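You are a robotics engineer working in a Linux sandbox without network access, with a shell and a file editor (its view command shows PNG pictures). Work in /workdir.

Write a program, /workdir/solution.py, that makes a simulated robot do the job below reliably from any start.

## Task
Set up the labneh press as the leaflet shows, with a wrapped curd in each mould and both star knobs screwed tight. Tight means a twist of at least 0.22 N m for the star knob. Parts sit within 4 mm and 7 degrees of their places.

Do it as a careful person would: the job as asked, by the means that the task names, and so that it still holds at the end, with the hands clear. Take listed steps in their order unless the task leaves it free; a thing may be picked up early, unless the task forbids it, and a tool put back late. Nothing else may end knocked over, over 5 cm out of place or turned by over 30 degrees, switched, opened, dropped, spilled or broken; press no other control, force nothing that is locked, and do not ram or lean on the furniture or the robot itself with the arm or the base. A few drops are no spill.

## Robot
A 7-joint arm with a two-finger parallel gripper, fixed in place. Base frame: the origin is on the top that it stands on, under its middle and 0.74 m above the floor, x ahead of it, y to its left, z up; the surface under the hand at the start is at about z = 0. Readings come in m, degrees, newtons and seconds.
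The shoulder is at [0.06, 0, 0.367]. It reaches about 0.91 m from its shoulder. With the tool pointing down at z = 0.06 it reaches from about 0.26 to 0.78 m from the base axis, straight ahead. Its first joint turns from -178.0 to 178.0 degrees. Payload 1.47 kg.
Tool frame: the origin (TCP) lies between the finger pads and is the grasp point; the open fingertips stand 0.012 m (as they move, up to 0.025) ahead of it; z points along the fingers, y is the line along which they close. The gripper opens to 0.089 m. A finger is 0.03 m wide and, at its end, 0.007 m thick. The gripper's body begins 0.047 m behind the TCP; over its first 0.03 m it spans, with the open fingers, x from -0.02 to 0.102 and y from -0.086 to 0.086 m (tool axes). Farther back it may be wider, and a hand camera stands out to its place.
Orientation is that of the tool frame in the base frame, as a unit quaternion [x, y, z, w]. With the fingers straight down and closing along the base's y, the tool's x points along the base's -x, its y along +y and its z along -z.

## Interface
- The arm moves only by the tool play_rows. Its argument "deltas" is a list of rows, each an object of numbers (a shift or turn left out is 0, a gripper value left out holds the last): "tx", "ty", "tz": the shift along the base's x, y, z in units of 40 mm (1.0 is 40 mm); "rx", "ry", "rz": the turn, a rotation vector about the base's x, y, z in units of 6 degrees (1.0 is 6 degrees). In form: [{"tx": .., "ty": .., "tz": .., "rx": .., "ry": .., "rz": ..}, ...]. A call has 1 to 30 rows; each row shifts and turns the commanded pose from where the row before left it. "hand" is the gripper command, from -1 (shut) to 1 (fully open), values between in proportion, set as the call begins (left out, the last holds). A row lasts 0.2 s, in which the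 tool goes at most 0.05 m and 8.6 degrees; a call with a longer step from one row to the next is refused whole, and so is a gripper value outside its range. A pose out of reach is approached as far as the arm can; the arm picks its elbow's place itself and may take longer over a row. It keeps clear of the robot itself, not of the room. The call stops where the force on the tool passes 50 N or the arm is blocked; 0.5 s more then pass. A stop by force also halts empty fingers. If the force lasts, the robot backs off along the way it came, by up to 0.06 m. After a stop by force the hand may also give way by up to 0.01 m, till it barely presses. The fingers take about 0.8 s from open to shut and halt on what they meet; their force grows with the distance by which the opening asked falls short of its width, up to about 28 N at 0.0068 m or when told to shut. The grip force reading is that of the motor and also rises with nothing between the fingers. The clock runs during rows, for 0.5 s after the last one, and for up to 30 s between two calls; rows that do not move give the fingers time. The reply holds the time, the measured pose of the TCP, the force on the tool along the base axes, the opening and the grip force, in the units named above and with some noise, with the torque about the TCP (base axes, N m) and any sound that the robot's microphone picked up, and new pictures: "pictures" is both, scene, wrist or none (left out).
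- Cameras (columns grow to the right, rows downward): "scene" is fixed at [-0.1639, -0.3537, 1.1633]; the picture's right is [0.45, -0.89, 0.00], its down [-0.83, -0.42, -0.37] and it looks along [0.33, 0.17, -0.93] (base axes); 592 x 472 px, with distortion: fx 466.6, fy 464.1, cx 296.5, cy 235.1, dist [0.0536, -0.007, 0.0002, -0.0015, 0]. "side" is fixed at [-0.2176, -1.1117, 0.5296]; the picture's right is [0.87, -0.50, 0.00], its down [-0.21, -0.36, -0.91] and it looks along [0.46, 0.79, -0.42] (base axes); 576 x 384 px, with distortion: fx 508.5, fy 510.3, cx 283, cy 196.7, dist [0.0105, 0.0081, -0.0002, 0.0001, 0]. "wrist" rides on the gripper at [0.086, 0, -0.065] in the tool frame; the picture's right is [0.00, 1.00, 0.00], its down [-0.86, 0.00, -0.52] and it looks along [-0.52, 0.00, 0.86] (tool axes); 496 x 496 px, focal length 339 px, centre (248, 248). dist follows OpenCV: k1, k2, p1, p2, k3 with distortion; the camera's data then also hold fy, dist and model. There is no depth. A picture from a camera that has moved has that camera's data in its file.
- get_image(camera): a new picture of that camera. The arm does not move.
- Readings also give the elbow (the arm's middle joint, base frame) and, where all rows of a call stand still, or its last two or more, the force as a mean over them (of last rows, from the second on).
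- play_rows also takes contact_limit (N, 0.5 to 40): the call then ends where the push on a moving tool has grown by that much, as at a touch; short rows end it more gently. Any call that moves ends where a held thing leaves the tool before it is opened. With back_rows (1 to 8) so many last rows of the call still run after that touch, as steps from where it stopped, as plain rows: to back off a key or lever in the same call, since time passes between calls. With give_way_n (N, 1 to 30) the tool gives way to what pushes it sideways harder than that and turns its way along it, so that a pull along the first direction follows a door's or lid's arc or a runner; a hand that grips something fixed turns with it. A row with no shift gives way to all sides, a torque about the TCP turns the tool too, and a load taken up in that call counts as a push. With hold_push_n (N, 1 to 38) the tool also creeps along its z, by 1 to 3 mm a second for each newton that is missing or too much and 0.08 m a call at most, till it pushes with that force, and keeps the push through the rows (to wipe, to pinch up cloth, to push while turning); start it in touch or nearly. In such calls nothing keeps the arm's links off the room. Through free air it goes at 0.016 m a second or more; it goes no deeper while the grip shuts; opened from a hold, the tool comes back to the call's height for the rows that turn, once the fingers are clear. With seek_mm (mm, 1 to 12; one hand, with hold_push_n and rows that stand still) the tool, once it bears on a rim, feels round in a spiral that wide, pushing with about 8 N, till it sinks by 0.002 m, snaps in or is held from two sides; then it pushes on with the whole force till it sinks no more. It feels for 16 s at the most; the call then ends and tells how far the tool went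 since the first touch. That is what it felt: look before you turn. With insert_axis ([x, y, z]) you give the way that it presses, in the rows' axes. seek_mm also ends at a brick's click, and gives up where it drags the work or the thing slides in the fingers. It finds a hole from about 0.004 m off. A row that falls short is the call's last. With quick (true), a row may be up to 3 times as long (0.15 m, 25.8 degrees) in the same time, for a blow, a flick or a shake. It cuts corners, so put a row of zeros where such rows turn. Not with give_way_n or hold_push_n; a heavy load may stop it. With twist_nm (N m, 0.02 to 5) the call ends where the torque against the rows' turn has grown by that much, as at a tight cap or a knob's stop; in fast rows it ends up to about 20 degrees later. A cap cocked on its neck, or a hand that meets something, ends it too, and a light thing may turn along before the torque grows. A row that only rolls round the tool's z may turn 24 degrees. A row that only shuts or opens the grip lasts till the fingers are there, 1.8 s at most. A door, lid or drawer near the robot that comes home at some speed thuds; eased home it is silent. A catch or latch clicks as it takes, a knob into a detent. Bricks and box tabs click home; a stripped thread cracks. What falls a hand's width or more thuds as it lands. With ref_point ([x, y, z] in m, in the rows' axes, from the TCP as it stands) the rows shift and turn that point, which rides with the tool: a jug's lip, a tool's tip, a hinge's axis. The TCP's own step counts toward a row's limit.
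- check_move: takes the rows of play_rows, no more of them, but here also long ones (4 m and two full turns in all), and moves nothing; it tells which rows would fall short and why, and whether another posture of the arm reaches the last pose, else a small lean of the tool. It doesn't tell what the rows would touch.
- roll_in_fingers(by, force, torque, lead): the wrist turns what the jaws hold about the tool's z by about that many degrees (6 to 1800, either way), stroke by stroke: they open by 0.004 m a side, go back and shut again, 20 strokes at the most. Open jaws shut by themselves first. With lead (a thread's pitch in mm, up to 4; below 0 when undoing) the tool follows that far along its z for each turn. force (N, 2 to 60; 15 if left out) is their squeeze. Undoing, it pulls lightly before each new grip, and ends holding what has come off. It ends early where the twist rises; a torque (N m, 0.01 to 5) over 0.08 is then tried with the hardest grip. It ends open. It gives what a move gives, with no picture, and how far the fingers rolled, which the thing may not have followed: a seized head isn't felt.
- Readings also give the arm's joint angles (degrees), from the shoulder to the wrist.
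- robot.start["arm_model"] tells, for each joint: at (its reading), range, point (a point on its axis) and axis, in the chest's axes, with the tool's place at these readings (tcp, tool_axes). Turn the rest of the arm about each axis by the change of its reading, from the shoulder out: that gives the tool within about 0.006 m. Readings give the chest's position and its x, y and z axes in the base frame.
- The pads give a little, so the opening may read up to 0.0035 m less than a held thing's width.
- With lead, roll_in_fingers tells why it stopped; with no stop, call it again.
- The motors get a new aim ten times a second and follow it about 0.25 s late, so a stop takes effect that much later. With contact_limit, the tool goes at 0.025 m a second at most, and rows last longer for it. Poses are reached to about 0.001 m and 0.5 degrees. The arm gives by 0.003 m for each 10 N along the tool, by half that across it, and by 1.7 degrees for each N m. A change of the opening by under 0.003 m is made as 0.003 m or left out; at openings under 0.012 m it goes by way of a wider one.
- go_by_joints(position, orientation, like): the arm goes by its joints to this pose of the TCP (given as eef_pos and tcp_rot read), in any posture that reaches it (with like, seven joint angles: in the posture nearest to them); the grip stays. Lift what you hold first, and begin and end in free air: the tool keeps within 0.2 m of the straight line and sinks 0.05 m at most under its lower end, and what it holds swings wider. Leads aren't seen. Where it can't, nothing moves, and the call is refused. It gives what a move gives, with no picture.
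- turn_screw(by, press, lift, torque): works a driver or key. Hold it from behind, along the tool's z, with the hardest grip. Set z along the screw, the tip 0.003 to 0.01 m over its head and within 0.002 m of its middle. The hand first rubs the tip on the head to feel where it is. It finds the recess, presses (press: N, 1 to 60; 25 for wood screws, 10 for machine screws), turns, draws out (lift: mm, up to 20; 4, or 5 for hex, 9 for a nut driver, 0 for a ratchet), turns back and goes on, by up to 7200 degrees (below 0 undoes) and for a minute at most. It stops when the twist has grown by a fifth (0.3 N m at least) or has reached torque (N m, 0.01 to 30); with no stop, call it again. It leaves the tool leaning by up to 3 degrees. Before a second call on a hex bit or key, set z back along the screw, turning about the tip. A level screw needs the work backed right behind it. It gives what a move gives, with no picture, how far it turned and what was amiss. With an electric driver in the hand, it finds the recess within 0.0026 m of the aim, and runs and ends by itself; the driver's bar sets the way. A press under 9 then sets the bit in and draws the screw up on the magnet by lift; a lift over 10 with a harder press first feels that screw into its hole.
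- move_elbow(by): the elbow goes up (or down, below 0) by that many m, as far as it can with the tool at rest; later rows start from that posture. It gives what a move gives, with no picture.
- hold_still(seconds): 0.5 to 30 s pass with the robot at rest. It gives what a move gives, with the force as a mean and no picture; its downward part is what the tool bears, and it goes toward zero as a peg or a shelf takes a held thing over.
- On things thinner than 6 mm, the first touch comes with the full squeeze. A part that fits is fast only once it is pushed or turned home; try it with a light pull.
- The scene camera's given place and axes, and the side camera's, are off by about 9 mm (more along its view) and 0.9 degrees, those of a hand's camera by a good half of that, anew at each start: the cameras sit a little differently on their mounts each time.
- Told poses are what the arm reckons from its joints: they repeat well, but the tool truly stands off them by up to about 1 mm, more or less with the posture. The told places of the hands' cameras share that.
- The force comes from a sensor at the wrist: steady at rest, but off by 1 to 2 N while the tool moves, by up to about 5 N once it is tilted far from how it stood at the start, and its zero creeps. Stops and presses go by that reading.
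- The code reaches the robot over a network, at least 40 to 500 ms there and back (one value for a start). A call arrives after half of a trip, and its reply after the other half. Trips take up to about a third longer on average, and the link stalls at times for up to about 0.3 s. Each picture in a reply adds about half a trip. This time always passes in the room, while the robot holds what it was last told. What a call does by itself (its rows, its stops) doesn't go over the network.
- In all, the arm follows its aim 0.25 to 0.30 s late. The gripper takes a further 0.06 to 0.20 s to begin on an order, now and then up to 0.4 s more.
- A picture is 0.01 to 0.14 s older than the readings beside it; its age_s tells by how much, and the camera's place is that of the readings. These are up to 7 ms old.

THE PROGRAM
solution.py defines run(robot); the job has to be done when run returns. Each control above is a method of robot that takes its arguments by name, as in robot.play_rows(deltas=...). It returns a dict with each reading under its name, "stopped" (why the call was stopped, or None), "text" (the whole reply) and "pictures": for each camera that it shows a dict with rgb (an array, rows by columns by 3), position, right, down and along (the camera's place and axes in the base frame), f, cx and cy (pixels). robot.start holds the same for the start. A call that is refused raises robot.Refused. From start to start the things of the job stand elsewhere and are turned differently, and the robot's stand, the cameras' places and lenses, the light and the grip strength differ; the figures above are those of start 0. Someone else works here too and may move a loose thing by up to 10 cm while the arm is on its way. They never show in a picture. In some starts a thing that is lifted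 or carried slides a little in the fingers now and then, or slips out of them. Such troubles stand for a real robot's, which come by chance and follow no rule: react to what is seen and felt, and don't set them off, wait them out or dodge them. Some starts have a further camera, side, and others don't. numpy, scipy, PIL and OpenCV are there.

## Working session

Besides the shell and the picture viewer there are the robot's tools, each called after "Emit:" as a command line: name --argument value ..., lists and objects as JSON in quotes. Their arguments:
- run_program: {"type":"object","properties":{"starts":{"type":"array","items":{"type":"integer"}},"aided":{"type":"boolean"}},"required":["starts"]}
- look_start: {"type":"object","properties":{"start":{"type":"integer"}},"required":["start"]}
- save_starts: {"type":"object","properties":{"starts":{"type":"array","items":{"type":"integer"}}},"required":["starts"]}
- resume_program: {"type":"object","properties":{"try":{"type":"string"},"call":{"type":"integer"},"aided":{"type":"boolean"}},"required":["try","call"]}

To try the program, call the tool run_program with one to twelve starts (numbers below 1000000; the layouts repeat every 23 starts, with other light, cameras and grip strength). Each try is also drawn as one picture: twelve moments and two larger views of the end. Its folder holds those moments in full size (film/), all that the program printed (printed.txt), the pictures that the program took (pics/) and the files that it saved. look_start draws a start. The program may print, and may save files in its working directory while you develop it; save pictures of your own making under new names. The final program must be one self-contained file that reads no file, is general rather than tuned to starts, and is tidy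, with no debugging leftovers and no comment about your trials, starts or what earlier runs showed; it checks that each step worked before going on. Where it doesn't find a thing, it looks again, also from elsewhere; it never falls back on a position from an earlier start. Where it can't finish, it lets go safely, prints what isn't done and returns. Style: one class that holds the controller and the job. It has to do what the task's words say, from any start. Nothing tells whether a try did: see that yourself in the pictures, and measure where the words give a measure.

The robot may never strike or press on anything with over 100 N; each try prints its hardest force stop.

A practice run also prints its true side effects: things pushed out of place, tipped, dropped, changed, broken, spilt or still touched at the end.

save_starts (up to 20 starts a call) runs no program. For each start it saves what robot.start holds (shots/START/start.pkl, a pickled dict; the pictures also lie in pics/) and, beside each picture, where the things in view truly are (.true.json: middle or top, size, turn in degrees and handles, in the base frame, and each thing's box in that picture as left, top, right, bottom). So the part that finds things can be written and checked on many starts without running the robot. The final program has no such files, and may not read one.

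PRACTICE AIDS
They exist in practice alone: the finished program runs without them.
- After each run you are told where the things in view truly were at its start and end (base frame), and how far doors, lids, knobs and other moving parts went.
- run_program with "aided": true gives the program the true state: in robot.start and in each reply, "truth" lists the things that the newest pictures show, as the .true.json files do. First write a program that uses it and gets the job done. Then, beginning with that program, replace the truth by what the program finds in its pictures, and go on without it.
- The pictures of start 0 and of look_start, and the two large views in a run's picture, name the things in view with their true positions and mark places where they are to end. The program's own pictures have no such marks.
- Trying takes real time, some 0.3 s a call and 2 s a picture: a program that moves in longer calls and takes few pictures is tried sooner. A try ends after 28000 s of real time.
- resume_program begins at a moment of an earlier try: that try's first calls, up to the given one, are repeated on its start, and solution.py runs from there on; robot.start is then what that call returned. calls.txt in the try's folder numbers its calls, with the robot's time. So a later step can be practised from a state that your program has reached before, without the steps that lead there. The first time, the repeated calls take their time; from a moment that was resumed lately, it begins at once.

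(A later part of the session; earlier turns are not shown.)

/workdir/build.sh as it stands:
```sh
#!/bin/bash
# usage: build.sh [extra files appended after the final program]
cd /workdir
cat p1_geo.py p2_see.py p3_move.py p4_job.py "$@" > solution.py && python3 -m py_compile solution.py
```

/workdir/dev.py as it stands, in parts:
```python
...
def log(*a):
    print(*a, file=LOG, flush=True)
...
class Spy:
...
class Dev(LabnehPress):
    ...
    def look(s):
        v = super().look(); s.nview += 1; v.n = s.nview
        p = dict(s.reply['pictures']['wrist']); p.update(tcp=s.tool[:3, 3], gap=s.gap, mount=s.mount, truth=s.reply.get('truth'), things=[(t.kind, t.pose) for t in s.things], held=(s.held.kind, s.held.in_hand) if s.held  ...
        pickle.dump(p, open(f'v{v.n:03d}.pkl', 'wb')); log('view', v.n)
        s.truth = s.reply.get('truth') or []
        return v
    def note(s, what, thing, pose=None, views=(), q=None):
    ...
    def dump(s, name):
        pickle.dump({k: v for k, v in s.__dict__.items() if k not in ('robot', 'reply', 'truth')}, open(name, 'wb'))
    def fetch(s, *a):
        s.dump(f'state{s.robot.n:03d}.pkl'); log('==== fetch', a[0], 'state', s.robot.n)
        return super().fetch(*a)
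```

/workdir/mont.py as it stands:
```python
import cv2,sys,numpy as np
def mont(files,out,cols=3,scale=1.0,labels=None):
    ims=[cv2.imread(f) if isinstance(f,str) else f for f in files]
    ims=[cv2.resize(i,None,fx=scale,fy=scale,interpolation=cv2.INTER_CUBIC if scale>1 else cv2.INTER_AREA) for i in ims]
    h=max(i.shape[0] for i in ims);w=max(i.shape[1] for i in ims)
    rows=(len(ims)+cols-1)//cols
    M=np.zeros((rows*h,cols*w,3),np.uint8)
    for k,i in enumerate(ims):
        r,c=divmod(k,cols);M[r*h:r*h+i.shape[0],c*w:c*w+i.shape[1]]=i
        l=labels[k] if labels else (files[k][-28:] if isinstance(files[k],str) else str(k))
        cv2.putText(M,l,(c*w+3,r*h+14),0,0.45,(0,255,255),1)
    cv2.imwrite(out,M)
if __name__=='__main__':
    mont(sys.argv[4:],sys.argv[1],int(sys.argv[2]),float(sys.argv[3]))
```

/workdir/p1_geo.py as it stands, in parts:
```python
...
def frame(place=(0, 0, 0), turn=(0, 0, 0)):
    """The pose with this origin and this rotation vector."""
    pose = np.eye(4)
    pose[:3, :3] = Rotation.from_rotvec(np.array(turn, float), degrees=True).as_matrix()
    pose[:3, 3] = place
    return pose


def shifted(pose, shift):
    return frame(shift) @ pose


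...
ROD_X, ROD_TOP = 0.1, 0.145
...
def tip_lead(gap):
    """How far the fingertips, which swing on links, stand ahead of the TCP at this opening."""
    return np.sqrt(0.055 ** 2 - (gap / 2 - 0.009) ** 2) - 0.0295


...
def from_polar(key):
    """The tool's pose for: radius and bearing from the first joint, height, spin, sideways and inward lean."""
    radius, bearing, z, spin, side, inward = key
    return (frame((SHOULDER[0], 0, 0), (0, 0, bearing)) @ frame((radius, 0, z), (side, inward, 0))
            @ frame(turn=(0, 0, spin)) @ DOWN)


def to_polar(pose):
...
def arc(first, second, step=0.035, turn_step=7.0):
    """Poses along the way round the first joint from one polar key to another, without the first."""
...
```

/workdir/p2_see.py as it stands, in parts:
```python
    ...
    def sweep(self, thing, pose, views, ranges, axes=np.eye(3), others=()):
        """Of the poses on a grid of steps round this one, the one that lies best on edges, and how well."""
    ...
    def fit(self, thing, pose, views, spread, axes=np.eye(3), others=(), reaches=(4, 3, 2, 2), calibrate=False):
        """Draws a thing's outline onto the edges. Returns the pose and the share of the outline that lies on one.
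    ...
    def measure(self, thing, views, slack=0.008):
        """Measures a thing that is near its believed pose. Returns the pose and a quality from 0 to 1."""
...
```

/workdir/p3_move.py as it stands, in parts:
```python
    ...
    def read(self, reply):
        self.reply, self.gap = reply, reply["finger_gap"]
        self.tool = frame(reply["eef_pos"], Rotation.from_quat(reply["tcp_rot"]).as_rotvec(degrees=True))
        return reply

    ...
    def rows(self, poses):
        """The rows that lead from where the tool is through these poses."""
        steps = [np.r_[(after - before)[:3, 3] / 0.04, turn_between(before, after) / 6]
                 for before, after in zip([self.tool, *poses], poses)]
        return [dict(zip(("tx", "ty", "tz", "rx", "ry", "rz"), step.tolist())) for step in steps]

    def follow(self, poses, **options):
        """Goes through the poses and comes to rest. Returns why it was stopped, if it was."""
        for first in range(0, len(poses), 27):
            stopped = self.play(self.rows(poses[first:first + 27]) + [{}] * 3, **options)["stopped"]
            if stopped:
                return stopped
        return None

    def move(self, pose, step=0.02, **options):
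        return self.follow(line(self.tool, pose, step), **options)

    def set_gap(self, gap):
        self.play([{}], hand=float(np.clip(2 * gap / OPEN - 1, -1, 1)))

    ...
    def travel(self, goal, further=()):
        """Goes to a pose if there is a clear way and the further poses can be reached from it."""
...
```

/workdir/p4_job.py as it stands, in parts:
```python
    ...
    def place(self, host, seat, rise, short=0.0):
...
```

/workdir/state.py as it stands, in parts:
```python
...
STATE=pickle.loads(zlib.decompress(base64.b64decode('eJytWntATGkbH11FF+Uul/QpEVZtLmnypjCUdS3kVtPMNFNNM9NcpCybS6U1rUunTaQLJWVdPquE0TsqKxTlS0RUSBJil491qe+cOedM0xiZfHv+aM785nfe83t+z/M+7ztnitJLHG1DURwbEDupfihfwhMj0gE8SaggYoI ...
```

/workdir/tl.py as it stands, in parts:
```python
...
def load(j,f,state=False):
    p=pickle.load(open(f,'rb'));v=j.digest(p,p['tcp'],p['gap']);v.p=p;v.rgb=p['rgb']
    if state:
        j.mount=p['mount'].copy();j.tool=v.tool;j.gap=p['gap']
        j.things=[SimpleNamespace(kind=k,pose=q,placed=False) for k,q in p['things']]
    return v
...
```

```bash
cd /workdir && cut -c1-700 runs/011_start19/log.txt | grep -v "^joint\|^elbow\|^chest\|^tcp_rot\|^eef\|^clock\|^force\|^finger\|^grip\|^torque\|play1" | sed "s/'size': [^]]*\], //g; s/'box': [^]]*\]//g"; python3 - <<'EOF'
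from tl import *
mont([pickle.load(open(f,'rb'))['rgb'][...,::-1].copy() for f in sorted(glob.glob('runs/011_start19/v*.pkl'))]+[cv2.imread('runs/011_start19/film.png')[600:1000,60:570]],'/tmp/m.png',3,.8)
EOF
```

```text
  #1 t510 roll0 {'by': 720, 'force': 25, 'torque': 0.3, 'lead': 1.25} [0.3473, -0.11, 0.1702] F [0.1, 0.0, 0.4] g 0.0524 0.2 q [-55, -16, 36, 160, 18, 35, 173] {'fingers roll': 720.0, 'strokes': 5}
mean force: [0.08, -0.02, 0.25]
strokes: 5
[-0.01, 0.03, 0.0]
view 61
[{'name': 'press bar', 'centre': [0.446, -0.13, 0.115], 'yaw': 168.0, 'tilt': 0, 'foot_top_z': [0.106, 0.124]}, {'name': 'star knob', 'centre': [0.347, -0.11, 0.151], 'yaw': 3.0, 'tilt': 0, 'foot_top_z': [0.14, 0.162]}, {'name': 'star knob', 'centre': [0.184, -0.21, 0.011], 'yaw': 163.0, 'tilt': 0, 'foot_top_z': [0.0, 0.022]}]
  #3 t564 roll0 {'by': 720, 'force': 25, 'torque': 0.3, 'lead': 1.25} [0.3474, -0.1104, 0.1668] F [0.3, -0.5, 0.0] g 0.0524 0.1 q [-54, -15, 36, 161, 18, 33, 173] {'fingers roll': 720.0, 'strokes': 5}
mean force: [0.39, -0.36, 0.04]
strokes: 5
[0.07, 0.05, -0.01]
view 62
[{'name': 'press bar', 'centre': [0.446, -0.13, 0.115], 'yaw': 168.0, 'tilt': 0, 'foot_top_z': [0.106, 0.124]}, {'name': 'star knob', 'centre': [0.347, -0.11, 0.148], 'yaw': 3.0, 'tilt': 0, 'foot_top_z': [0.137, 0.159]}, {'name': 'star knob', 'centre': [0.184, -0.21, 0.011], 'yaw': 163.0, 'tilt': 0, 'foot_top_z': [0.0, 0.022]}]
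  #5 t617 roll0 {'by': 720, 'force': 25, 'torque': 0.3, 'lead': 1.25} [0.3477, -0.1103, 0.1649] F [0.4, 0.3, -0.5] g 0.0524 0.1 q [-56, -15, 38, 161, 18, 32, 173] {'fingers roll': 720.0, 'strokes': 5}
mean force: [0.6, 0.23, -0.36]
strokes: 5
[-0.06, 0.06, -0.01]
view 63
[{'name': 'press bar', 'centre': [0.446, -0.13, 0.115], 'yaw': 168.0, 'tilt': 0, 'foot_top_z': [0.106, 0.124]}, {'name': 'star knob', 'centre': [0.347, -0.11, 0.146], 'yaw': 4.0, 'tilt': 0, 'foot_top_z': [0.135, 0.157]}, {'name': 'star knob', 'centre': [0.184, -0.21, 0.011], 'yaw': 163.0, 'tilt': 0, 'foot_top_z': [0.0, 0.022]}]
  #7 t670 roll0 {'by': 720, 'force': 25, 'torque': 0.3, 'lead': 1.25} [0.3476, -0.1103, 0.1626] F [0.9, -0.2, -0.5] g 0.0519 0.1 q [-56, -15, 38, 161, 17, 32, 175] {'fingers roll': 720.0, 'strokes': 5}
mean force: [0.75, -0.03, -0.31]
strokes: 5
[0.01, 0.14, -0.02]
view 64
[{'name': 'press bar', 'centre': [0.445, -0.13, 0.118], 'yaw': 169.0, 'tilt': 3, 'foot_top_z': [0.103, 0.133]}, {'name': 'star knob', 'centre': [0.347, -0.11, 0.143], 'yaw': 4.0, 'tilt': 0, 'foot_top_z': [0.132, 0.154]}, {'name': 'star knob', 'centre': [0.184, -0.21, 0.011], 'yaw': 163.0, 'tilt': 0, 'foot_top_z': [0.0, 0.022]}]
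  #9 t710 roll0 {'by': 720, 'force': 25, 'torque': 0.3, 'lead': 1.25} [0.3478, -0.1099, 0.1614] F [1.0, 0.3, 0.0] g 0.0524 0.2 q [-52, -14, 34, 161, 15, 31, 114] {'stopped': 'the twist at the wrist rose to the torque asked for', 'fingers roll': 333.0, 'strokes': 4}
mean force: [1.01, 0.15, -0.03]
strokes: 4
stopped: the twist at the wrist rose to the torque asked for
[-0.06, 0.17, -0.02]
view 65
[{'name': 'press bar', 'centre': [0.445, -0.13, 0.119], 'yaw': 169.0, 'tilt': 4, 'foot_top_z': [0.101, 0.137]}, {'name': 'star knob', 'centre': [0.347, -0.11, 0.142], 'yaw': 48.0, 'tilt': 0, 'foot_top_z': [0.131, 0.153]}, {'name': 'star knob', 'centre': [0.184, -0.21, 0.011], 'yaw': 163.0, 'tilt': 0, 'foot_top_z': [0.0, 0.022]}]
```

View /tmp/m.png

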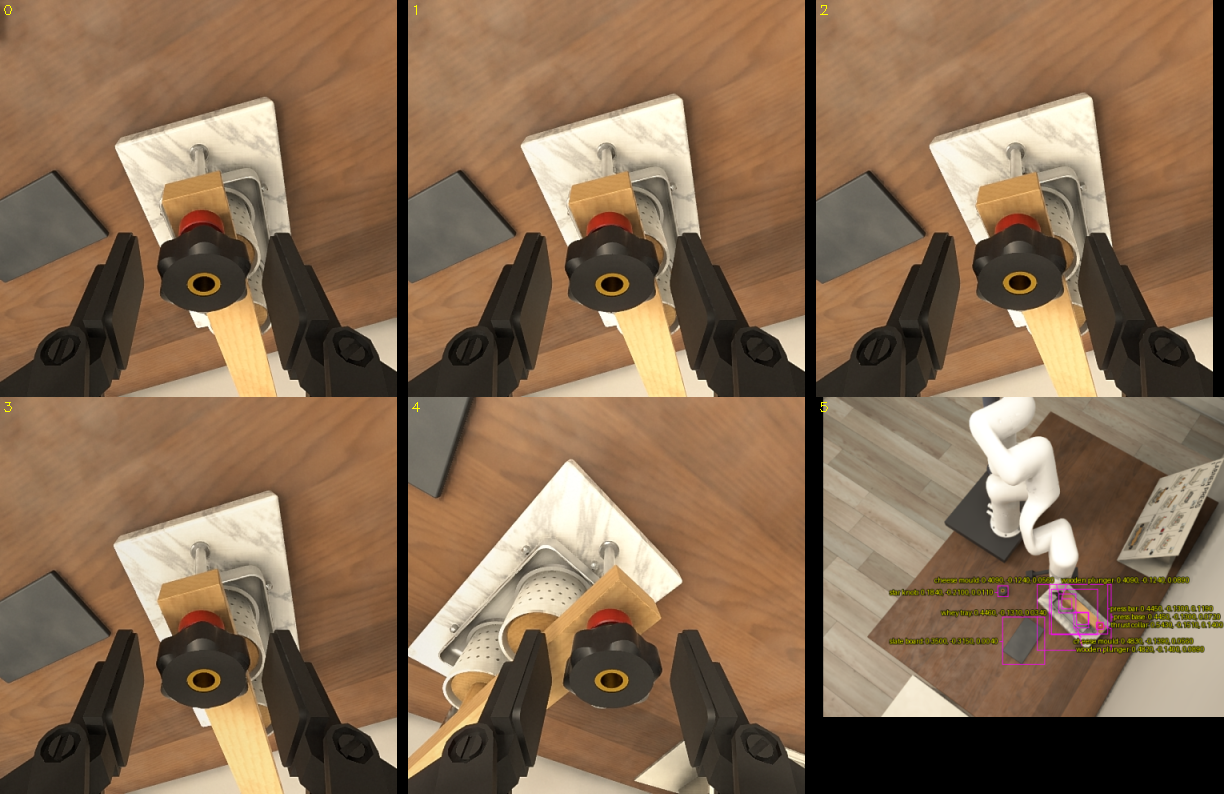

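```bash
cd /workdir
cat > exp.py <<'EOF'
def run(robot):
    j = Dev(Spy(robot)); j.__dict__.update(STATE); j.read(robot.start)
    def tr():
        v = j.look()
        log([(o['name'][:8], o['foot_top_z'], o['yaw'], o['tilt']) for o in (j.truth['things'] if isinstance(j.truth, dict) else j.truth) if o['centre'][2] > .08 and 'leaf' not in o['name']])
        return v
    def height(k):
        v = tr()
        k.pose = j.sweep(k, k.pose, [v], ([0], [0], np.arange(-.004, .0041, .0005), [0], [0], [0]))[0]
        k.pose, q = j.measure(k, [v], .001)
        k.pose, q = j.fit(k, k.pose, [v], (0, 0, .002, 0, 0, 3)); j.note('knob', k, views=[v], q=q)
    def roll(k, by, tq=.3):
        z = j.tool[2, 3]
        r = j.read(j.robot.roll_in_fingers(by=by, force=25, torque=tq, lead=1.25)); k.pose = shifted(k.pose, (0, 0, j.tool[2, 3] - z)); height(k)
    try:
        k1 = j.held; k1.pose = shifted(k1.pose, (0, 0, .0016)); j.held = None; k1.placed = True
        j.set_gap(.052); height(k1)
        roll(k1, 1800); roll(k1, 450)
        t1 = j.tool; j.move(shifted(j.tool, (0, 0, .04)))
        k2 = j.fetch('knob'); j.place(j.base, frame((-ROD_X, 0, ROD_TOP - 0.004)), 0.004); k2.pose = shifted(k2.pose, (0, 0, .0016)); j.held = None; k2.placed = True
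        roll(k2, 1800); roll(k2, 450)
        j.dump('stateA.pkl'); log('stateA', j.robot.n)
        for n in range(8):
            k = (k1, k2)[n % 2]
            j.move(shifted(j.tool, (0, 0, .04)))
            tool = from_polar((*to_polar(k.pose)[:2], k.pose[2, 3] + .006 + tip_lead(.0355), 0, 0, 0))
            j.travel(shifted(tool, (0, 0, .035))); j.move(tool, .01)
            roll(k, 360, .3 if n < 6 else .45)
    except Exception:
        log(traceback.format_exc())
    j.dump('state.pkl')
EOF
./build.sh dev.py state.py exp.py
```

```text
(no output)
```

Emit:
resume_program --try "runs/010_start19" --call 260 --aided true

```text
start 19: the program ran to its end; ended at 934 s after 75 calls; force stops 0; side effects: none; picture: runs/012_start19/film.png
truly, at the start (base frame, m): press base middle [0.445, -0.13, 0.072], turned -12.0 degrees; whey tray middle [0.258, 0.036, 0.01], turned 6.0 degrees; press bar middle [0.294, 0.263, 0.009], turned -88.0 degrees; cheese mould middle [0.099, 0.348, 0.028], turned 17.0 degrees; wrapped curd middle [0.101, -0.412, 0.02], turned 157.0 degrees; wooden plunger middle [0.388, 0.277, 0.017], turned -83.0 degrees; thrust collar middle [0.231, -0.551, 0.005], turned -43.0 degrees; cheese mould middle [0.46, 0.047, 0.028], turned 177.0 degrees; wrapped curd middle [0.355, -0.437, 0.02], turned -162.0 degrees; wooden plunger middle [0.169, 0.229, 0.017], turned 73.0 degrees; thrust collar middle [0.103, -0.34, 0.005], turned -107.0 degrees; star knob middle [0.449, -0.363, 0.011], turned -4.0 degrees; star knob middle [0.184, -0.21, 0.011], turned 163.0 degrees; slate board middle [0.35, -0.315, 0.004], turned -90.0 degrees
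truly, at the end (base frame, m): press base middle [0.445, -0.13, 0.072], turned -12.0 degrees; whey tray middle [0.446, -0.131, 0.034], turned -12.0 degrees; press bar middle [0.446, -0.131, 0.115], turned 168.0 degrees; cheese mould middle [0.483, -0.139, 0.056], turned -133.0 degrees; wooden plunger middle [0.409, -0.123, 0.089], turned -140.0 degrees; thrust collar middle [0.348, -0.11, 0.129], turned -13.0 degrees; cheese mould middle [0.409, -0.124, 0.056], turned 149.0 degrees; wooden plunger middle [0.482, -0.14, 0.089], turned 45.0 degrees; thrust collar middle [0.543, -0.151, 0.129], turned -29.0 degrees; star knob middle [0.347, -0.11, 0.145], turned -102.0 degrees; star knob middle [0.543, -0.151, 0.145], turned -103.0 degrees; slate board middle [0.35, -0.315, 0.004], turned -90.0 degrees
```

```bash
cd /workdir; grep -v "play\|^view\|change" runs/012_start19/log.txt | cut -c1-330 | sed "s/'force': 25, //; s/, 'lead': 1.25//; s/wooden p/pl/g; s/star kno/kn/g; s/thrust c/co/g"
```

```text
[('press ba', [0.106, 0.124], 168.0, 0), ('pl', [0.072, 0.106], -140.0, 0), ('co', [0.124, 0.134], -13.0, 0), ('pl', [0.072, 0.106], 45.0, 0), ('co', [0.124, 0.134], -29.0, 0), ('kn', [0.142, 0.164], 3.0, 0)]
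knob knob [ 0.3478 -0.1101  0.1426] yaw -26.7 tilt 0.0 q 0.74 err [ 0.8 -0.1  0.6] true tilt 0 yaw 3.0
  #3 t537 roll0 {'by': 1800, 'torque': 0.3} [0.3465, -0.1093, 0.1695] F [0.4, -0.5, 0.2] g 0.0524 0.0 q [-71, -21, 54, 160, 30, 37, 175] {'fingers roll': 1090.0, 'strokes': 7}
[('press ba', [0.106, 0.124], 168.0, 0), ('pl', [0.072, 0.106], -140.0, 0), ('co', [0.124, 0.134], -13.0, 0), ('pl', [0.072, 0.106], 45.0, 0), ('co', [0.124, 0.134], -29.0, 0), ('kn', [0.138, 0.16], -8.0, 0)]
knob knob [ 0.348 -0.11   0.138] yaw -39.2 tilt 0.0 q 0.77 err [ 1.  0. -0.] true tilt 0 yaw -8.0
  #5 t578 roll0 {'by': 450, 'torque': 0.3} [0.348, -0.11, 0.1687] F [0.0, -0.2, 0.4] g 0.0524 0.0 q [-46, -14, 27, 160, 13, 34, 98] {'fingers roll': 450.0, 'strokes': 4}
[('press ba', [0.106, 0.124], 168.0, 0), ('pl', [0.072, 0.106], -140.0, 0), ('co', [0.124, 0.134], -13.0, 0), ('pl', [0.072, 0.106], 45.0, 0), ('co', [0.124, 0.134], -29.0, 0), ('kn', [0.137, 0.159], -99.0, 0)]
knob knob [ 0.3475 -0.1097  0.1366] yaw -68.6 tilt 0.0 q 0.74 err [ 0.5  0.3 -0.4] true tilt 0 yaw -99.0
==== fetch knob state 7
hover knob [ 0.1835 -0.2108 -0.    ] yaw 13.3 tilt 0.0 q 0.55 err [-0.5 -0.8 -0. ] true tilt 0 yaw 163.0
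held knob [ 0.1835 -0.2108  0.0001] yaw 13.3 tilt 0.6 q 0.70 err [0.6 0.1 0.1] true tilt 0 yaw 163.0
held knob [ 0.5431 -0.1499  0.1645] yaw 48.0 tilt 0.6 q 0.63 err [-0.8  0.1 -0.5] true tilt 0 yaw -162.0
host base [ 0.4454 -0.1302 -0.    ] yaw 168.2 tilt 0.0 q 0.97 err [ 0.4 -0.2  0.5] true tilt 0 yaw -12.0
   aim error [ 0.39 -0.27  0.4 ] [-0.2386  0.2504 -0.1517]
   contact True [-0.41  0.43 -0.1 ]
  #24 t674 roll0 {'by': 1800, 'torque': 0.3} [0.5427, -0.1501, 0.1695] F [0.8, -0.2, -0.2] g 0.0524 0.1 q [26, 28, -46, 118, 28, 46, 175] {'fingers roll': 1100.0, 'strokes': 7}
[('press ba', [0.106, 0.124], 168.0, 0), ('pl', [0.072, 0.106], -140.0, 0), ('co', [0.124, 0.134], -13.0, 0), ('pl', [0.072, 0.106], 45.0, 0), ('co', [0.124, 0.134], -29.0, 0), ('kn', [0.137, 0.159], -99.0, 0), ('kn', [0.137, 0.159], 178.0, 0)]
knob knob [ 0.5442 -0.1507  0.1367] yaw 28.0 tilt 0.0 q 0.80 err [ 1.2  0.3 -0.3] true tilt 0 yaw 178.0
  #26 t715 roll0 {'by': 450, 'torque': 0.3} [0.5439, -0.1503, 0.1675] F [0.8, -0.1, 0.1] g 0.0532 0.1 q [9, 23, -28, 118, 15, 43, 95] {'fingers roll': 450.0, 'strokes': 4}
[('press ba', [0.106, 0.124], 168.0, 0), ('pl', [0.072, 0.106], -140.0, 0), ('co', [0.124, 0.134], -13.0, 0), ('pl', [0.072, 0.106], 45.0, 0), ('co', [0.124, 0.134], -29.0, 0), ('kn', [0.137, 0.159], -99.0, 0), ('kn', [0.136, 0.158], 89.0, 0)]
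knob knob [ 0.5435 -0.15    0.1353] yaw -0.8 tilt 0.0 q 0.75 err [ 0.5  1.  -0.7] true tilt 0 yaw 89.0
stateA 27
  #32 t754 roll0 {'by': 360, 'torque': 0.3} [0.3482, -0.1099, 0.1665] F [0.9, -0.1, -0.1] g 0.0512 0.1 q [-1, -13, -21, 161, -9, 32, 6] {'fingers roll': 360.0, 'strokes': 4}
[('press ba', [0.106, 0.124], 168.0, 0), ('pl', [0.072, 0.106], -140.0, 0), ('co', [0.124, 0.134], -13.0, 0), ('pl', [0.072, 0.106], 45.0, 0), ('co', [0.124, 0.134], -29.0, 0), ('kn', [0.136, 0.158], -97.0, 0), ('kn', [0.136, 0.158], 88.0, 0)]
knob knob [ 0.3475 -0.11    0.1356] yaw -67.4 tilt 0.0 q 0.71 err [ 0.5  0.  -0.4] true tilt 0 yaw -97.0
  #38 t781 roll0 {'by': 360, 'torque': 0.3} [0.5441, -0.1509, 0.1648] F [0.8, -0.2, -0.2] g 0.0512 0.1 q [26, 29, -46, 118, 30, 45, 160] {'fingers roll': 360.0, 'strokes': 3}
[('press ba', [0.106, 0.124], 168.0, 0), ('pl', [0.072, 0.106], -140.0, 0), ('co', [0.124, 0.134], -13.0, 0), ('pl', [0.072, 0.106], 45.0, 0), ('co', [0.124, 0.134], -29.0, 0), ('kn', [0.136, 0.158], -97.0, 0), ('kn', [0.134, 0.156], 88.0, 0)]
knob knob [ 0.5436 -0.1504  0.1345] yaw -1.9 tilt 0.0 q 0.77 err [0.6 0.6 0.5] true tilt 0 yaw 88.0
  #44 t822 roll0 {'by': 360, 'torque': 0.3} [0.3477, -0.1101, 0.1655] F [0.7, -0.2, -0.5] g 0.0512 0.0 q [9, -14, -33, 160, -14, 33, 10] {'fingers roll': 360.0, 'strokes': 4}
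[('press ba', [0.106, 0.125], 168.0, 0), ('pl', [0.072, 0.106], -140.0, 0), ('co', [0.124, 0.134], -13.0, 0), ('pl', [0.072, 0.106], 45.0, 0), ('co', [0.124, 0.134], -29.0, 0), ('kn', [0.134, 0.156], -97.0, 0), ('kn', [0.134, 0.156], 88.0, 0)]
knob knob [ 0.3475 -0.1103  0.1344] yaw -66.9 tilt 0.0 q 0.73 err [ 0.5 -0.3  0.4] true tilt 0 yaw -97.0
  #50 t847 roll0 {'by': 360, 'torque': 0.3} [0.5429, -0.1511, 0.1659] F [0.5, 0.1, 0.0] g 0.0517 0.2 q [25, 28, -44, 119, 27, 44, 89] {'stopped': 'the twist at the wrist rose to the torque asked for', 'fingers roll': 138.0, 'strokes': 3}
[('press ba', [0.106, 0.124], 168.0, 0), ('pl', [0.072, 0.106], -140.0, 0), ('co', [0.124, 0.134], -13.0, 0), ('pl', [0.072, 0.106], 45.0, 0), ('co', [0.124, 0.134], -29.0, 0), ('kn', [0.134, 0.156], -97.0, 0), ('kn', [0.134, 0.156], -80.0, 0)]
knob knob [ 0.5432 -0.1503  0.1341] yaw 11.2 tilt 0.0 q 0.76 err [0.2 0.7 0.1] true tilt 0 yaw -80.0
  #56 t869 roll0 {'by': 360, 'torque': 0.3} [0.3474, -0.1097, 0.1649] F [0.7, -0.4, -0.1] g 0.0512 0.1 q [26, -18, -51, 160, -25, 35, 21] {'stopped': 'the twist at the wrist rose to the torque asked for', 'fingers roll': 1.0, 'strokes': 2}
[('press ba', [0.106, 0.124], 168.0, 0), ('pl', [0.072, 0.106], -140.0, 0), ('co', [0.124, 0.134], -13.0, 0), ('pl', [0.072, 0.106], 45.0, 0), ('co', [0.124, 0.134], -29.0, 0), ('kn', [0.134, 0.156], -99.0, 0), ('kn', [0.134, 0.156], -80.0, 0)]
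knob knob [ 0.3477 -0.1101  0.1348] yaw -68.8 tilt 0.0 q 0.74 err [ 0.7 -0.1  0.8] true tilt 0 yaw -99.0
  #62 t890 roll0 {'by': 360, 'torque': 0.3} [0.5429, -0.1505, 0.165] F [0.7, -0.5, 0.0] g 0.0524 0.2 q [27, 29, -47, 119, 30, 45, -5] {'stopped': 'the twist at the wrist rose to the torque asked for', 'fingers roll': 14.0, 'strokes': 2}
[('press ba', [0.106, 0.124], 168.0, 0), ('pl', [0.072, 0.106], -140.0, 0), ('co', [0.124, 0.134], -13.0, 0), ('pl', [0.072, 0.106], 45.0, 0), ('co', [0.124, 0.134], -29.0, 0), ('kn', [0.134, 0.156], -99.0, 0), ('kn', [0.134, 0.156], -80.0, 0)]
knob knob [ 0.5429 -0.1508  0.1338] yaw 9.4 tilt 0.0 q 0.76 err [-0.1  0.2 -0.2] true tilt 0 yaw -80.0
  #68 t910 roll0 {'by': 360, 'torque': 0.45} [0.3472, -0.11, 0.1653] F [0.8, -0.4, 0.0] g 0.0517 0.0 q [28, -20, -54, 160, -28, 35, 26] {'stopped': 'the twist at the wrist rose to the torque asked for', 'fingers roll': 1.0, 'strokes': 2}
[('press ba', [0.106, 0.124], 168.0, 0), ('pl', [0.072, 0.106], -140.0, 0), ('co', [0.124, 0.134], -13.0, 0), ('pl', [0.072, 0.106], 45.0, 0), ('co', [0.124, 0.134], -29.0, 0), ('kn', [0.134, 0.156], -102.0, 0), ('kn', [0.134, 0.156], -80.0, 0)]
knob knob [ 0.3478 -0.1105  0.1348] yaw -71.8 tilt 0.0 q 0.76 err [ 0.8 -0.5  0.8] true tilt 0 yaw -102.0
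  #74 t933 roll0 {'by': 360, 'torque': 0.45} [0.543, -0.1507, 0.1645] F [1.0, -0.3, -0.5] g 0.0524 0.0 q [33, 32, -53, 118, 36, 47, 16] {'stopped': 'the twist at the wrist rose to the torque asked for', 'fingers roll': 34.0, 'strokes': 2}
[('press ba', [0.106, 0.124], 168.0, 0), ('pl', [0.072, 0.106], -140.0, 0), ('co', [0.124, 0.134], -13.0, 0), ('pl', [0.072, 0.106], 45.0, 0), ('co', [0.124, 0.134], -29.0, 0), ('kn', [0.134, 0.156], -102.0, 0), ('kn', [0.134, 0.156], -103.0, 0)]
knob knob [ 0.543 -0.151  0.134] yaw -13.4 tilt 0.0 q 0.75 err [ 0. -0. -0.] true tilt 0 yaw -103.0
```

```bash
cd /workdir
for d in runs/008_start*; do echo $d $(stat -c %y $d/s0.pkl | cut -c12-19) $(stat -c %y $d/s8.pkl | cut -c12-19) $(stat -c %y $d/film.png | cut -c12-19) $(tail -1 $d/calls.txt); done; for d in runs/009_start19 runs/010_start19 runs/012_start19; do echo $d $(ls $d/v*.pkl | head -1 | xargs stat -c %y | cut -c12-19) $(stat -c %y $d/log.txt | cut -c12-19) $(stat -c %y $d/film.png | cut -c12-19); done; grep "#2 \|#3 " runs/011_start19/log.txt | cut -c1-80;  grep -B3 -A12 "fingers roll" runs/011_start19/log.txt | sed -n 1,22p | cut -c1-150
```

```text
runs/008_start0 19:00:28 19:01:03 00:00:00 21 41.5 s play_rows
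runs/008_start1 19:00:32 19:01:11 00:00:00 21 46.7 s play_rows
runs/008_start11 18:59:55 19:00:35 00:00:00 21 38.2 s play_rows
runs/008_start12 18:59:59 19:00:39 00:00:00 21 44.1 s play_rows
runs/008_start14 18:59:57 19:00:41 00:00:00 21 44.4 s play_rows
runs/008_start21 19:00:33 19:01:10 00:00:00 21 46.4 s play_rows
runs/008_start3 19:00:26 19:01:02 00:00:00 21 37.7 s play_rows
runs/008_start9 18:59:58 19:00:39 00:00:00 21 42.8 s play_rows
runs/009_start19 19:17:02 19:22:45 00:00:00
runs/010_start19 19:27:19 19:35:23 00:00:00
runs/012_start19 19:51:50 20:02:38 00:00:00
  #2 t511 play1 {'pictures': 'wrist'} [0.3473, -0.11, 0.1702] F [0.2, 0.0, 0.4] 
  #3 t564 roll0 {'by': 720, 'force': 25, 'torque': 0.3, 'lead': 1.25} [0.3474, -
  #1 t510 roll0 {'by': 720, 'force': 25, 'torque': 0.3, 'lead': 1.25} [0.3473, -0.11, 0.1702] F [0.1, 0.0, 0.4] g 0.0524 0.2 q [-55, -16, 36, 160, 18,
clock: 509.8
eef_pos: [0.3473, -0.11, 0.1702]
tcp_rot: [0.235, 0.972, 0.007, -0.005]
force: [0.1, 0.0, 0.4]
mean force: [0.08, -0.02, 0.25]
torque: [-0.01, 0.03, 0.0]
finger_gap: 0.0524
grip_force: 0.2
joint angles: [-54.9, -15.8, 36.4, 159.9, 17.8, 35.0, 172.8]
elbow: [0.0631, 0.0499, 0.66]
chest position: [0.0001, -0.0001, 0.3669]
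chest axes: [[1.0, 0.0, 0.0], [0.0, 1.0, 0.0], [0.0, 0.0, 1.0]]
fingers rolled: 720.0
strokes: 5
[-0.01, 0.03, 0.0]
  #2 t511 play1 {'pictures': 'wrist'} [0.3473, -0.11, 0.1702] F [0.2, 0.0, 0.4] g 0.0524 0.0 q [-55, -16, 36, 160, 18, 35, 173] {'joints allow': [30.0
view 61
[{'name': 'press bar', 'centre': [0.446, -0.13, 0.115], 'size': [0.24, 0.03, 0.018], 'yaw': 168.0, 'tilt': 0, 'foot_top_z': [0.106, 0.124]}, {'name': 
  #3 t564 roll0 {'by': 720, 'force': 25, 'torque': 0.3, 'lead': 1.25} [0.3474, -0.1104, 0.1668] F [0.3, -0.5, 0.0] g 0.0524 0.1 q [-54, -15, 36, 161, 
clock: 563.7
eef_pos: [0.3474, -0.1104, 0.1668]
```

```bash
cd /workdir && cat > exp.py <<'EOF'
def run(robot):
    j = Dev(Spy(robot))
    try:
        T = robot.start['truth']; T = T['things'] if isinstance(T, dict) else T
        b = [o for o in T if 'base' in o['name']][0]
        base = frame((*b['centre'][:2], 0), (0, 0, b['yaw']))
        rod = min((to_polar(base @ frame((x, 0, 0))) for x in (-.1, .1)), key=lambda k: k[0]); r, az = rod[:2]; log('rod', r, az)
        j.travel(from_polar((0.38, to_polar(j.tool)[1], 0.36, 0, 0, 0)))
        j.set_gap(.036)
        gate = from_polar((.28, az, .22, 0, 0, 0)); j.travel(gate)
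        def probe():
            out = []
            for spin in (-90, -45, 0, 45, 90):
                P = arc(to_polar(j.tool), np.array((r, az, .2, spin, 0, 0)))
                rep = robot.check_move(deltas=j.rows(P + [from_polar((r, az, .148, spin, 0, 0))]))
                out.append((spin, str(rep.get('would fall short', 'ok'))[:230 if spin == 0 else 14]))
            log(j.reply['elbow'], out); return [s for s, t in out if t == 'ok']
        good = probe()
        for k in range(6):
            j.read(j.robot.move_elbow(by=-.04)); good = probe()
            if good:
                spin = min(good, key=abs)
                j.follow(arc(to_polar(j.tool), np.array((r, az, .2, spin, 0, 0)))); j.move(from_polar((r, az, .17, spin, 0, 0))); j.move(from_polar((r, az, .2, spin, 0, 0)))
                j.follow(arc(to_polar(j.tool), to_polar(gate)))
    except Exception:
        log(traceback.format_exc())
EOF
./build.sh dev.py exp.py
```

```text
(no output)
```

Emit:
run_program --starts '[1,2]' --aided true

```text
start 1: the program ran to its end; ended at 90 s after 70 calls; force stops 0; side effects: none; picture: runs/013_start1/film.png
truly, at the start (base frame, m): press base middle [0.187, -0.199, 0.072], turned -96.0 degrees; whey tray middle [0.214, 0.09, 0.01], turned -93.0 degrees; press bar middle [0.302, 0.269, 0.009], turned -91.0 degrees; cheese mould middle [0.201, 0.423, 0.028], turned -165.0 degrees; wrapped curd middle [0.336, -0.022, 0.02], turned -67.0 degrees; wooden plunger middle [0.309, 0.079, 0.017], turned -163.0 degrees; thrust collar middle [0.3, -0.178, 0.005], turned 166.0 degrees; cheese mould middle [0.401, 0.145, 0.028], turned -26.0 degrees; wrapped curd middle [0.333, -0.44, 0.026], turned -129.0 degrees; wooden plunger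 middle [0.454, -0.004, 0.017], turned -169.0 degrees; thrust collar middle [0.389, -0.132, 0.005], turned -56.0 degrees; star knob middle [0.22, -0.552, 0.011], turned 32.0 degrees; star knob middle [0.091, -0.461, 0.011], turned -10.0 degrees; press leaflet middle [0.565, 0.362, 0.133], turned -92.0 degrees
truly, at the end (base frame, m): press base middle [0.187, -0.199, 0.072], turned -96.0 degrees; whey tray middle [0.214, 0.09, 0.01], turned -93.0 degrees; press bar middle [0.302, 0.269, 0.009], turned -91.0 degrees; cheese mould middle [0.201, 0.423, 0.028], turned -165.0 degrees; wrapped curd middle [0.336, -0.022, 0.02], turned -67.0 degrees; wooden plunger middle [0.309, 0.079, 0.017], turned -163.0 degrees; thrust collar middle [0.3, -0.178, 0.005], turned 166.0 degrees; cheese mould middle [0.401, 0.145, 0.028], turned -26.0 degrees; wrapped curd middle [0.333, -0.44, 0.026], turned -129.0 degrees; wooden plunger middle [0.454, -0.004, 0.017], turned -169.0 degrees; thrust collar middle [0.389, -0.132, 0.005], turned -56.0 degrees; star knob middle [0.22, -0.552, 0.011], turned 32.0 degrees; star knob middle [0.091, -0.461, 0.011], turned -10.0 degrees; slate board middle [0.36, -0.354, 0.004], turned -84.0 degrees

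start 2: the program ran to its end; ended at 20 s after 46 calls; force stops 0; side effects: none; picture: runs/013_start2/film.png
truly, at the start (base frame, m): press base middle [0.126, -0.252, 0.072], turned -43.0 degrees; whey tray middle [0.444, -0.229, 0.01], turned 172.0 degrees; press bar middle [0.35, 0.325, 0.009], turned 64.0 degrees; cheese mould middle [0.157, 0.265, 0.028], turned -116.0 degrees; wrapped curd middle [0.289, -0.533, 0.02], turned -95.0 degrees; wooden plunger middle [0.317, -0.013, 0.017], turned 165.0 degrees; thrust collar middle [0.182, -0.456, 0.005], turned -60.0 degrees; cheese mould middle [0.411, -0.081, 0.028], turned -36.0 degrees; wrapped curd middle [0.433, -0.514, 0.02], turned -179.0 degrees; wooden plunger middle [0.401, 0.102, 0.017], turned -55.0 degrees; thrust collar middle [0.425, -0.401, 0.005], turned -83.0 degrees; star knob middle [0.435, -0.62, 0.011], turned -114.0 degrees; star knob middle [0.256, -0.455, 0.011], turned -152.0 degrees; slate board middle [0.35, -0.415, 0.004], turned -90.0 degrees
truly, at the end (base frame, m): press base middle [0.126, -0.252, 0.072], turned -43.0 degrees; whey tray middle [0.444, -0.229, 0.01], turned 172.0 degrees; press bar middle [0.35, 0.325, 0.009], turned 64.0 degrees; cheese mould middle [0.157, 0.265, 0.028], turned -116.0 degrees; wrapped curd middle [0.289, -0.533, 0.02], turned -95.0 degrees; wooden plunger middle [0.317, -0.013, 0.017], turned 165.0 degrees; thrust collar middle [0.182, -0.456, 0.005], turned -60.0 degrees; cheese mould middle [0.411, -0.081, 0.028], turned -36.0 degrees; wrapped curd middle [0.433, -0.514, 0.02], turned -179.0 degrees; wooden plunger middle [0.401, 0.102, 0.017], turned -55.0 degrees; thrust collar middle [0.425, -0.401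, 0.005], turned -83.0 degrees; star knob middle [0.435, -0.62, 0.011], turned -114.0 degrees; star knob middle [0.256, -0.455, 0.011], turned -152.0 degrees; slate board middle [0.35, -0.415, 0.004], turned -90.0 degrees
```

```bash
cd /workdir && for s in 1 2; do grep -v "check" runs/013_start$s/log.txt | cut -c1-400 | sed 's/F \[[^]]*\] g [0-9.]* [0-9.]*//' | head -32; done
```

```text
rod 0.16971461790706516 -35.91327522046812
  #2 t6 play26  [0.4131, 0.1395, 0.36]  q [46, -20, -22, 130, -8, 69, 7] {'joints allow': [180.0, -230.0]}
  #3 t8 play1 {'hand': -0.1910112359550562} [0.4131, 0.1395, 0.36]  q [46, -20, -22, 130, -8, 69, 7] {'joints allow': [180.0, -230.0]}
  #5 t13 play15  [0.2869, -0.1639, 0.2202]  q [4, -37, -42, 162, -31, 52, 24] {'joints allow': [220.0, -230.0]}
[-0.0848, -0.0441, 0.6229] [(-90, 'ok'), (-45, 'ok'), (0, 'ok'), (45, 'ok'), (90, 'ok')]
  #6 t17 move0 {'by': -0.04} [0.287, -0.1642, 0.2199]  q [19, -49, -57, 160, -46, 61, 36] 
[-0.1163, -0.106, 0.5822] [(-90, 'ok'), (-45, 'ok'), (0, 'ok'), (45, 'ok'), (90, 'ok')]
  #7 t21 play7  [0.197, -0.0997, 0.1994]  q [-4, -77, -44, 180, -44, 78, 32] {'joints allow': [150.0, -150.0]}
  #8 t23 play5  [0.1979, -0.0992, 0.1705]  q [6, -90, -66, 181, -66, 89, 43] {'joints allow': [130.0, -220.0]}
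  #9 t25 play5  [0.1976, -0.0987, 0.2002]  q [10, -93, -57, 178, -57, 94, 44] {'joints allow': [150.0, -160.0]}
  #10 t28 play7  [0.2865, -0.165, 0.2199]  q [35, -74, -67, 157, -63, 84, 50] {'joints allow': [220.0, -230.0]}
  #11 t29 move0 {'by': -0.04} [0.2864, -0.1647, 0.2197]  q [38, -81, -68, 156, -66, 90, 52] 
[-0.1351, -0.2151, 0.4329] [(-90, 'ok'), (-45, 'ok'), (0, 'ok'), (45, 'ok'), (90, 'ok')]
  #12 t34 play7  [0.1984, -0.0996, 0.2002]  q [13, -97, -59, 177, -59, 98, 46] {'joints allow': [150.0, -160.0]}
  #13 t36 play5  [0.1962, -0.0997, 0.17]  q [8, -95, -69, 181, -69, 95, 44] {'joints allow': [130.0, -220.0]}
  #14 t38 play5  [0.1973, -0.0992, 0.1997]  q [13, -97, -59, 177, -59, 98, 47] {'joints allow': [150.0, -160.0]}
  #15 t40 play7  [0.2875, -0.1649, 0.2206]  q [38, -81, -67, 156, -66, 90, 53] {'joints allow': [220.0, -230.0]}
  #16 t41 move0 {'by': -0.04} [0.2874, -0.1647, 0.2205]  q [41, -88, -68, 156, -69, 97, 55] 
[-0.1269, -0.2291, 0.3998] [(-90, 'ok'), (-45, 'ok'), (0, 'ok'), (45, 'ok'), (90, 'ok')]
  #17 t46 play7  [0.1974, -0.0993, 0.2]  q [15, -100, -60, 177, -61, 102, 48] {'joints allow': [150.0, -160.0]}
  #18 t48 play5  [0.197, -0.0998, 0.1701]  q [10, -99, -71, 180, -71, 99, 46] {'joints allow': [130.0, -220.0]}
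  #19 t50 play5  [0.1974, -0.0992, 0.1999]  q [15, -101, -60, 177, -61, 102, 48] {'joints allow': [150.0, -160.0]}
  #20 t52 play7  [0.2871, -0.1641, 0.2195]  q [40, -85, -68, 156, -68, 94, 54] {'joints allow': [220.0, -230.0]}
  #21 t53 move0 {'by': -0.04} [0.2872, -0.164, 0.2195]  q [43, -92, -68, 156, -70, 101, 56] 
[-0.1209, -0.2359, 0.377] [(-90, 'ok'), (-45, 'ok'), (0, 'ok'), (45, 'ok'), (90, 'ok')]
  #22 t58 play7  [0.1978, -0.1003, 0.1999]  q [15, -101, -61, 177, -61, 102, 48] {'joints allow': [150.0, -160.0]}
  #23 t60 play5  [0.1969, -0.0994, 0.1712]  q [10, -100, -71, 180, -70, 100, 46] {'joints allow': [130.0, -220.0]}
  #24 t62 play5  [0.1973, -0.0991, 0.1995]  q [15, -101, -61, 177, -61, 102, 49] {'joints allow': [150.0, -160.0]}
  #25 t64 play7  [0.2872, -0.1648, 0.2197]  q [40, -86, -68, 156, -68, 95, 54] {'joints allow': [220.0, -230.0]}
  #26 t66 move0 {'by': -0.04} [0.2871, -0.1646, 0.2198]  q [43, -93, -68, 156, -71, 102, 56] 
[-0.1201, -0.2368, 0.3732] [(-90, 'ok'), (-45, 'ok'), (0, 'ok'), (45, 'ok'), (90, 'ok')]
  #27 t70 play7  [0.1977, -0.0996, 0.1992]  q [16, -101, -61, 177, -62, 103, 49] {'joints allow': [150.0, -160.0]}
rod 0.18393861419364077 -92.22318300334719
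  #2 t5 play21  [0.2577, -0.3254, 0.3598]  q [-47, -19, -10, 130, -4, 68, 3] {'joints allow': [180.0, -230.0]}
  #3 t6 play1 {'hand': -0.1910112359550562} [0.2577, -0.3254, 0.3597]  q [-47, -19, -10, 130, -4, 68, 3] {'joints allow': [180.0, -230.0]}
  #5 t10 play12  [0.0488, -0.2796, 0.2202]  q [-76, -30, -17, 163, -12, 47, 9] {'joints allow': [220.0, -10.0]}
[0.0199, 0.097, 0.646] [(-90, 'row 14 (row 14'), (-45, 'row 8 (row 8: '), (0, "row 4 (row 4: the arm would meet the robot's body; short by 0.043 m and 0.0 degrees; another posture of the arm reaches the last pose)"), (45, 'row 8 (row 8: '), (90, 'row 14 (row 14')]
  #6 t12 move0 {'by': -0.04} [0.0486, -0.2796, 0.2211]  q [-140, -43, 50, 160, 39, 57, -30] 
[0.22, 0.079, 0.605] [(-90, 'row 14 (row 14'), (-45, 'row 8 (row 8: '), (0, "row 4 (row 4: the arm would meet the robot's body; short by 0.043 m and 0.0 degrees; another posture of the arm reaches the last pose)"), (45, 'row 8 (row 8: '), (90, 'row 14 (row 14')]
  #7 t13 move0 {'by': -0.04} [0.0485, -0.2794, 0.2207]  q [-152, -54, 60, 159, 50, 66, -40] 
[0.277, 0.064, 0.5599] [(-90, 'row 14 (row 14'), (-45, 'row 8 (row 8: '), (0, "row 4 (row 4: the arm would meet the robot's body; short by 0.043 m and 0.0 degrees; another posture of the arm reaches the last pose)"), (45, 'row 8 (row 8: '), (90, 'row 14 (row 14')]
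  #8 t15 move0 {'by': -0.04} [0.0485, -0.2793, 0.2206]  q [-157, -62, 64, 158, 56, 74, -45] 
[0.3071, 0.0521, 0.524] [(-90, 'row 14 (row 14'), (-45, 'row 8 (row 8: '), (0, "row 4 (row 4: the arm would meet the robot's body; short by 0.043 m and 0.0 degrees; another posture of the arm reaches the last pose)"), (45, 'row 8 (row 8: '), (90, 'row 14 (row 14')]
  #9 t16 move0 {'by': -0.04} [0.0487, -0.2793, 0.2206]  q [-162, -72, 66, 157, 61, 82, -49] 
[0.333, 0.036, 0.4801] [(-90, 'row 14 (row 14'), (-45, 'row 8 (row 8: '), (0, "row 4 (row 4: the arm would meet the robot's body; short by 0.043 m and 0.0 degrees; another posture of the arm reaches the last pose)"), (45, 'row 8 (row 8: '), (90, 'row 14 (row 14')]
  #10 t18 move0 {'by': -0.04} [0.0486, -0.2793, 0.2207]  q [-166, -78, 67, 156, 64, 88, -52] 
[0.3459, 0.0239, 0.4472] [(-90, 'row 14 (row 14'), (-45, 'row 8 (row 8: '), (0, "row 4 (row 4: the arm would meet the robot's body; short by 0.043 m and 0.0 degrees; another posture of the arm reaches the last pose)"), (45, 'row 8 (row 8: '), (90, 'row 14 (row 14')]
  #11 t19 move0 {'by': -0.04} [0.0487, -0.2793, 0.2206]  q [-168, -84, 68, 156, 67, 94, -54] 
[0.354, 0.0111, 0.415] [(-90, 'row 14 (row 14'), (-45, 'row 8 (row 8: '), (0, "row 4 (row 4: the arm would meet the robot's body; short by 0.043 m and 0.0 degrees; another posture of the arm reaches the last pose)"), (45, 'row 8 (row 8: '), (90, 'row 14 (row 14')]
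```

```bash
cd /workdir && cat > exp.py <<'EOF'
def run(robot):
    j = Dev(Spy(robot))
    try:
        r, az = .184, -92.2
        j.travel(from_polar((0.38, to_polar(j.tool)[1], 0.36, 0, 0, 0)))
        j.set_gap(.036)
        gate = from_polar((.3, az, .25, 0, 0, 0)); j.travel(gate)
        def probe():
            out = []
            for spin in (-90, 0, 90):
                P = arc(to_polar(j.tool), np.array((r, az, .2, spin, 0, 0)))
                rep = robot.check_move(deltas=j.rows(P + [from_polar((r, az, .17, spin, 0, 0)), from_polar((r, az, .148, spin, 0, 0))]))
                out.append((spin, len(P), str(rep.get('would fall short', 'ok'))[:230 if spin == 0 else 14]))
            log(j.reply['elbow'], out); return [s for s, _, t in out if t == 'ok']
        def go(pose, **k):
            try: j.read(j.robot.go_by_joints(position=pose[:3, 3].tolist(), orientation=Rotation.from_matrix(pose[:3, :3]).as_quat().tolist(), **k))
            except robot.Refused as e: log('REF', e)
        for like in ([az+55, -49, -57, 160, -46, 61, 36], [az+71, -74, -67, 157, -63, 84, 50], [az-55, -49, 57, 160, 46, 61, -36]):
            go(gate, like=like); good = probe()
            if good:
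                spin = min(good, key=abs)
                j.follow(arc(to_polar(j.tool), np.array((r, az, .2, spin, 0, 0)))); j.move(from_polar((r, az, .173, spin, 0, 0))); j.move(from_polar((r, az, .2, spin, 0, 0)))
                j.follow(arc(to_polar(j.tool), to_polar(gate)))
        j.follow(arc(to_polar(j.tool), np.array((r, az, .23, 0, 0, 0)))); j.move(from_polar((r, az, .173, 0, 0, 0)), .005); probe()
        j.move(from_polar((r, az, .23, 0, 0, 0)))
        go(from_polar((r, az, .173, 0, 0, 0))); probe()
    except Exception:
        log(traceback.format_exc())
EOF
./build.sh dev.py exp.py
```

```text
(no output)
```

Emit:
run_program --starts '[2]'

```text
start 2: the program ran to its end; ended at 29 s after 27 calls; force stops 0; side effects: none; picture: runs/014_start2/film.png
truly, at the start (base frame, m): press base middle [0.126, -0.252, 0.072], turned -43.0 degrees; whey tray middle [0.444, -0.229, 0.01], turned 172.0 degrees; press bar middle [0.35, 0.325, 0.009], turned 64.0 degrees; cheese mould middle [0.157, 0.265, 0.028], turned -116.0 degrees; wrapped curd middle [0.289, -0.533, 0.02], turned -95.0 degrees; wooden plunger middle [0.317, -0.013, 0.017], turned 165.0 degrees; thrust collar middle [0.182, -0.456, 0.005], turned -60.0 degrees; cheese mould middle [0.411, -0.081, 0.028], turned -36.0 degrees; wrapped curd middle [0.433, -0.514, 0.02], turned -179.0 degrees; wooden plunger middle [0.401, 0.102, 0.017], turned -55.0 degrees; thrust collar middle [0.425, -0.401, 0.005], turned -83.0 degrees; star knob middle [0.435, -0.62, 0.011], turned -114.0 degrees; star knob middle [0.256, -0.455, 0.011], turned -152.0 degrees; slate board middle [0.35, -0.415, 0.004], turned -90.0 degrees
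truly, at the end (base frame, m): press base middle [0.126, -0.252, 0.072], turned -43.0 degrees; whey tray middle [0.444, -0.229, 0.01], turned 172.0 degrees; press bar middle [0.35, 0.325, 0.009], turned 64.0 degrees; cheese mould middle [0.157, 0.265, 0.028], turned -116.0 degrees; wrapped curd middle [0.289, -0.533, 0.02], turned -95.0 degrees; wooden plunger middle [0.317, -0.013, 0.017], turned 165.0 degrees; thrust collar middle [0.182, -0.456, 0.005], turned -60.0 degrees; cheese mould middle [0.411, -0.081, 0.028], turned -36.0 degrees; wrapped curd middle [0.433, -0.514, 0.02], turned -179.0 degrees; wooden plunger middle [0.401, 0.102, 0.017], turned -55.0 degrees; thrust collar middle [0.425, -0.401, 0.005], turned -83.0 degrees; star knob middle [0.435, -0.62, 0.011], turned -114.0 degrees; star knob middle [0.256, -0.455, 0.011], turned -152.0 degrees; slate board middle [0.35, -0.415, 0.004], turned -90.0 degrees
```

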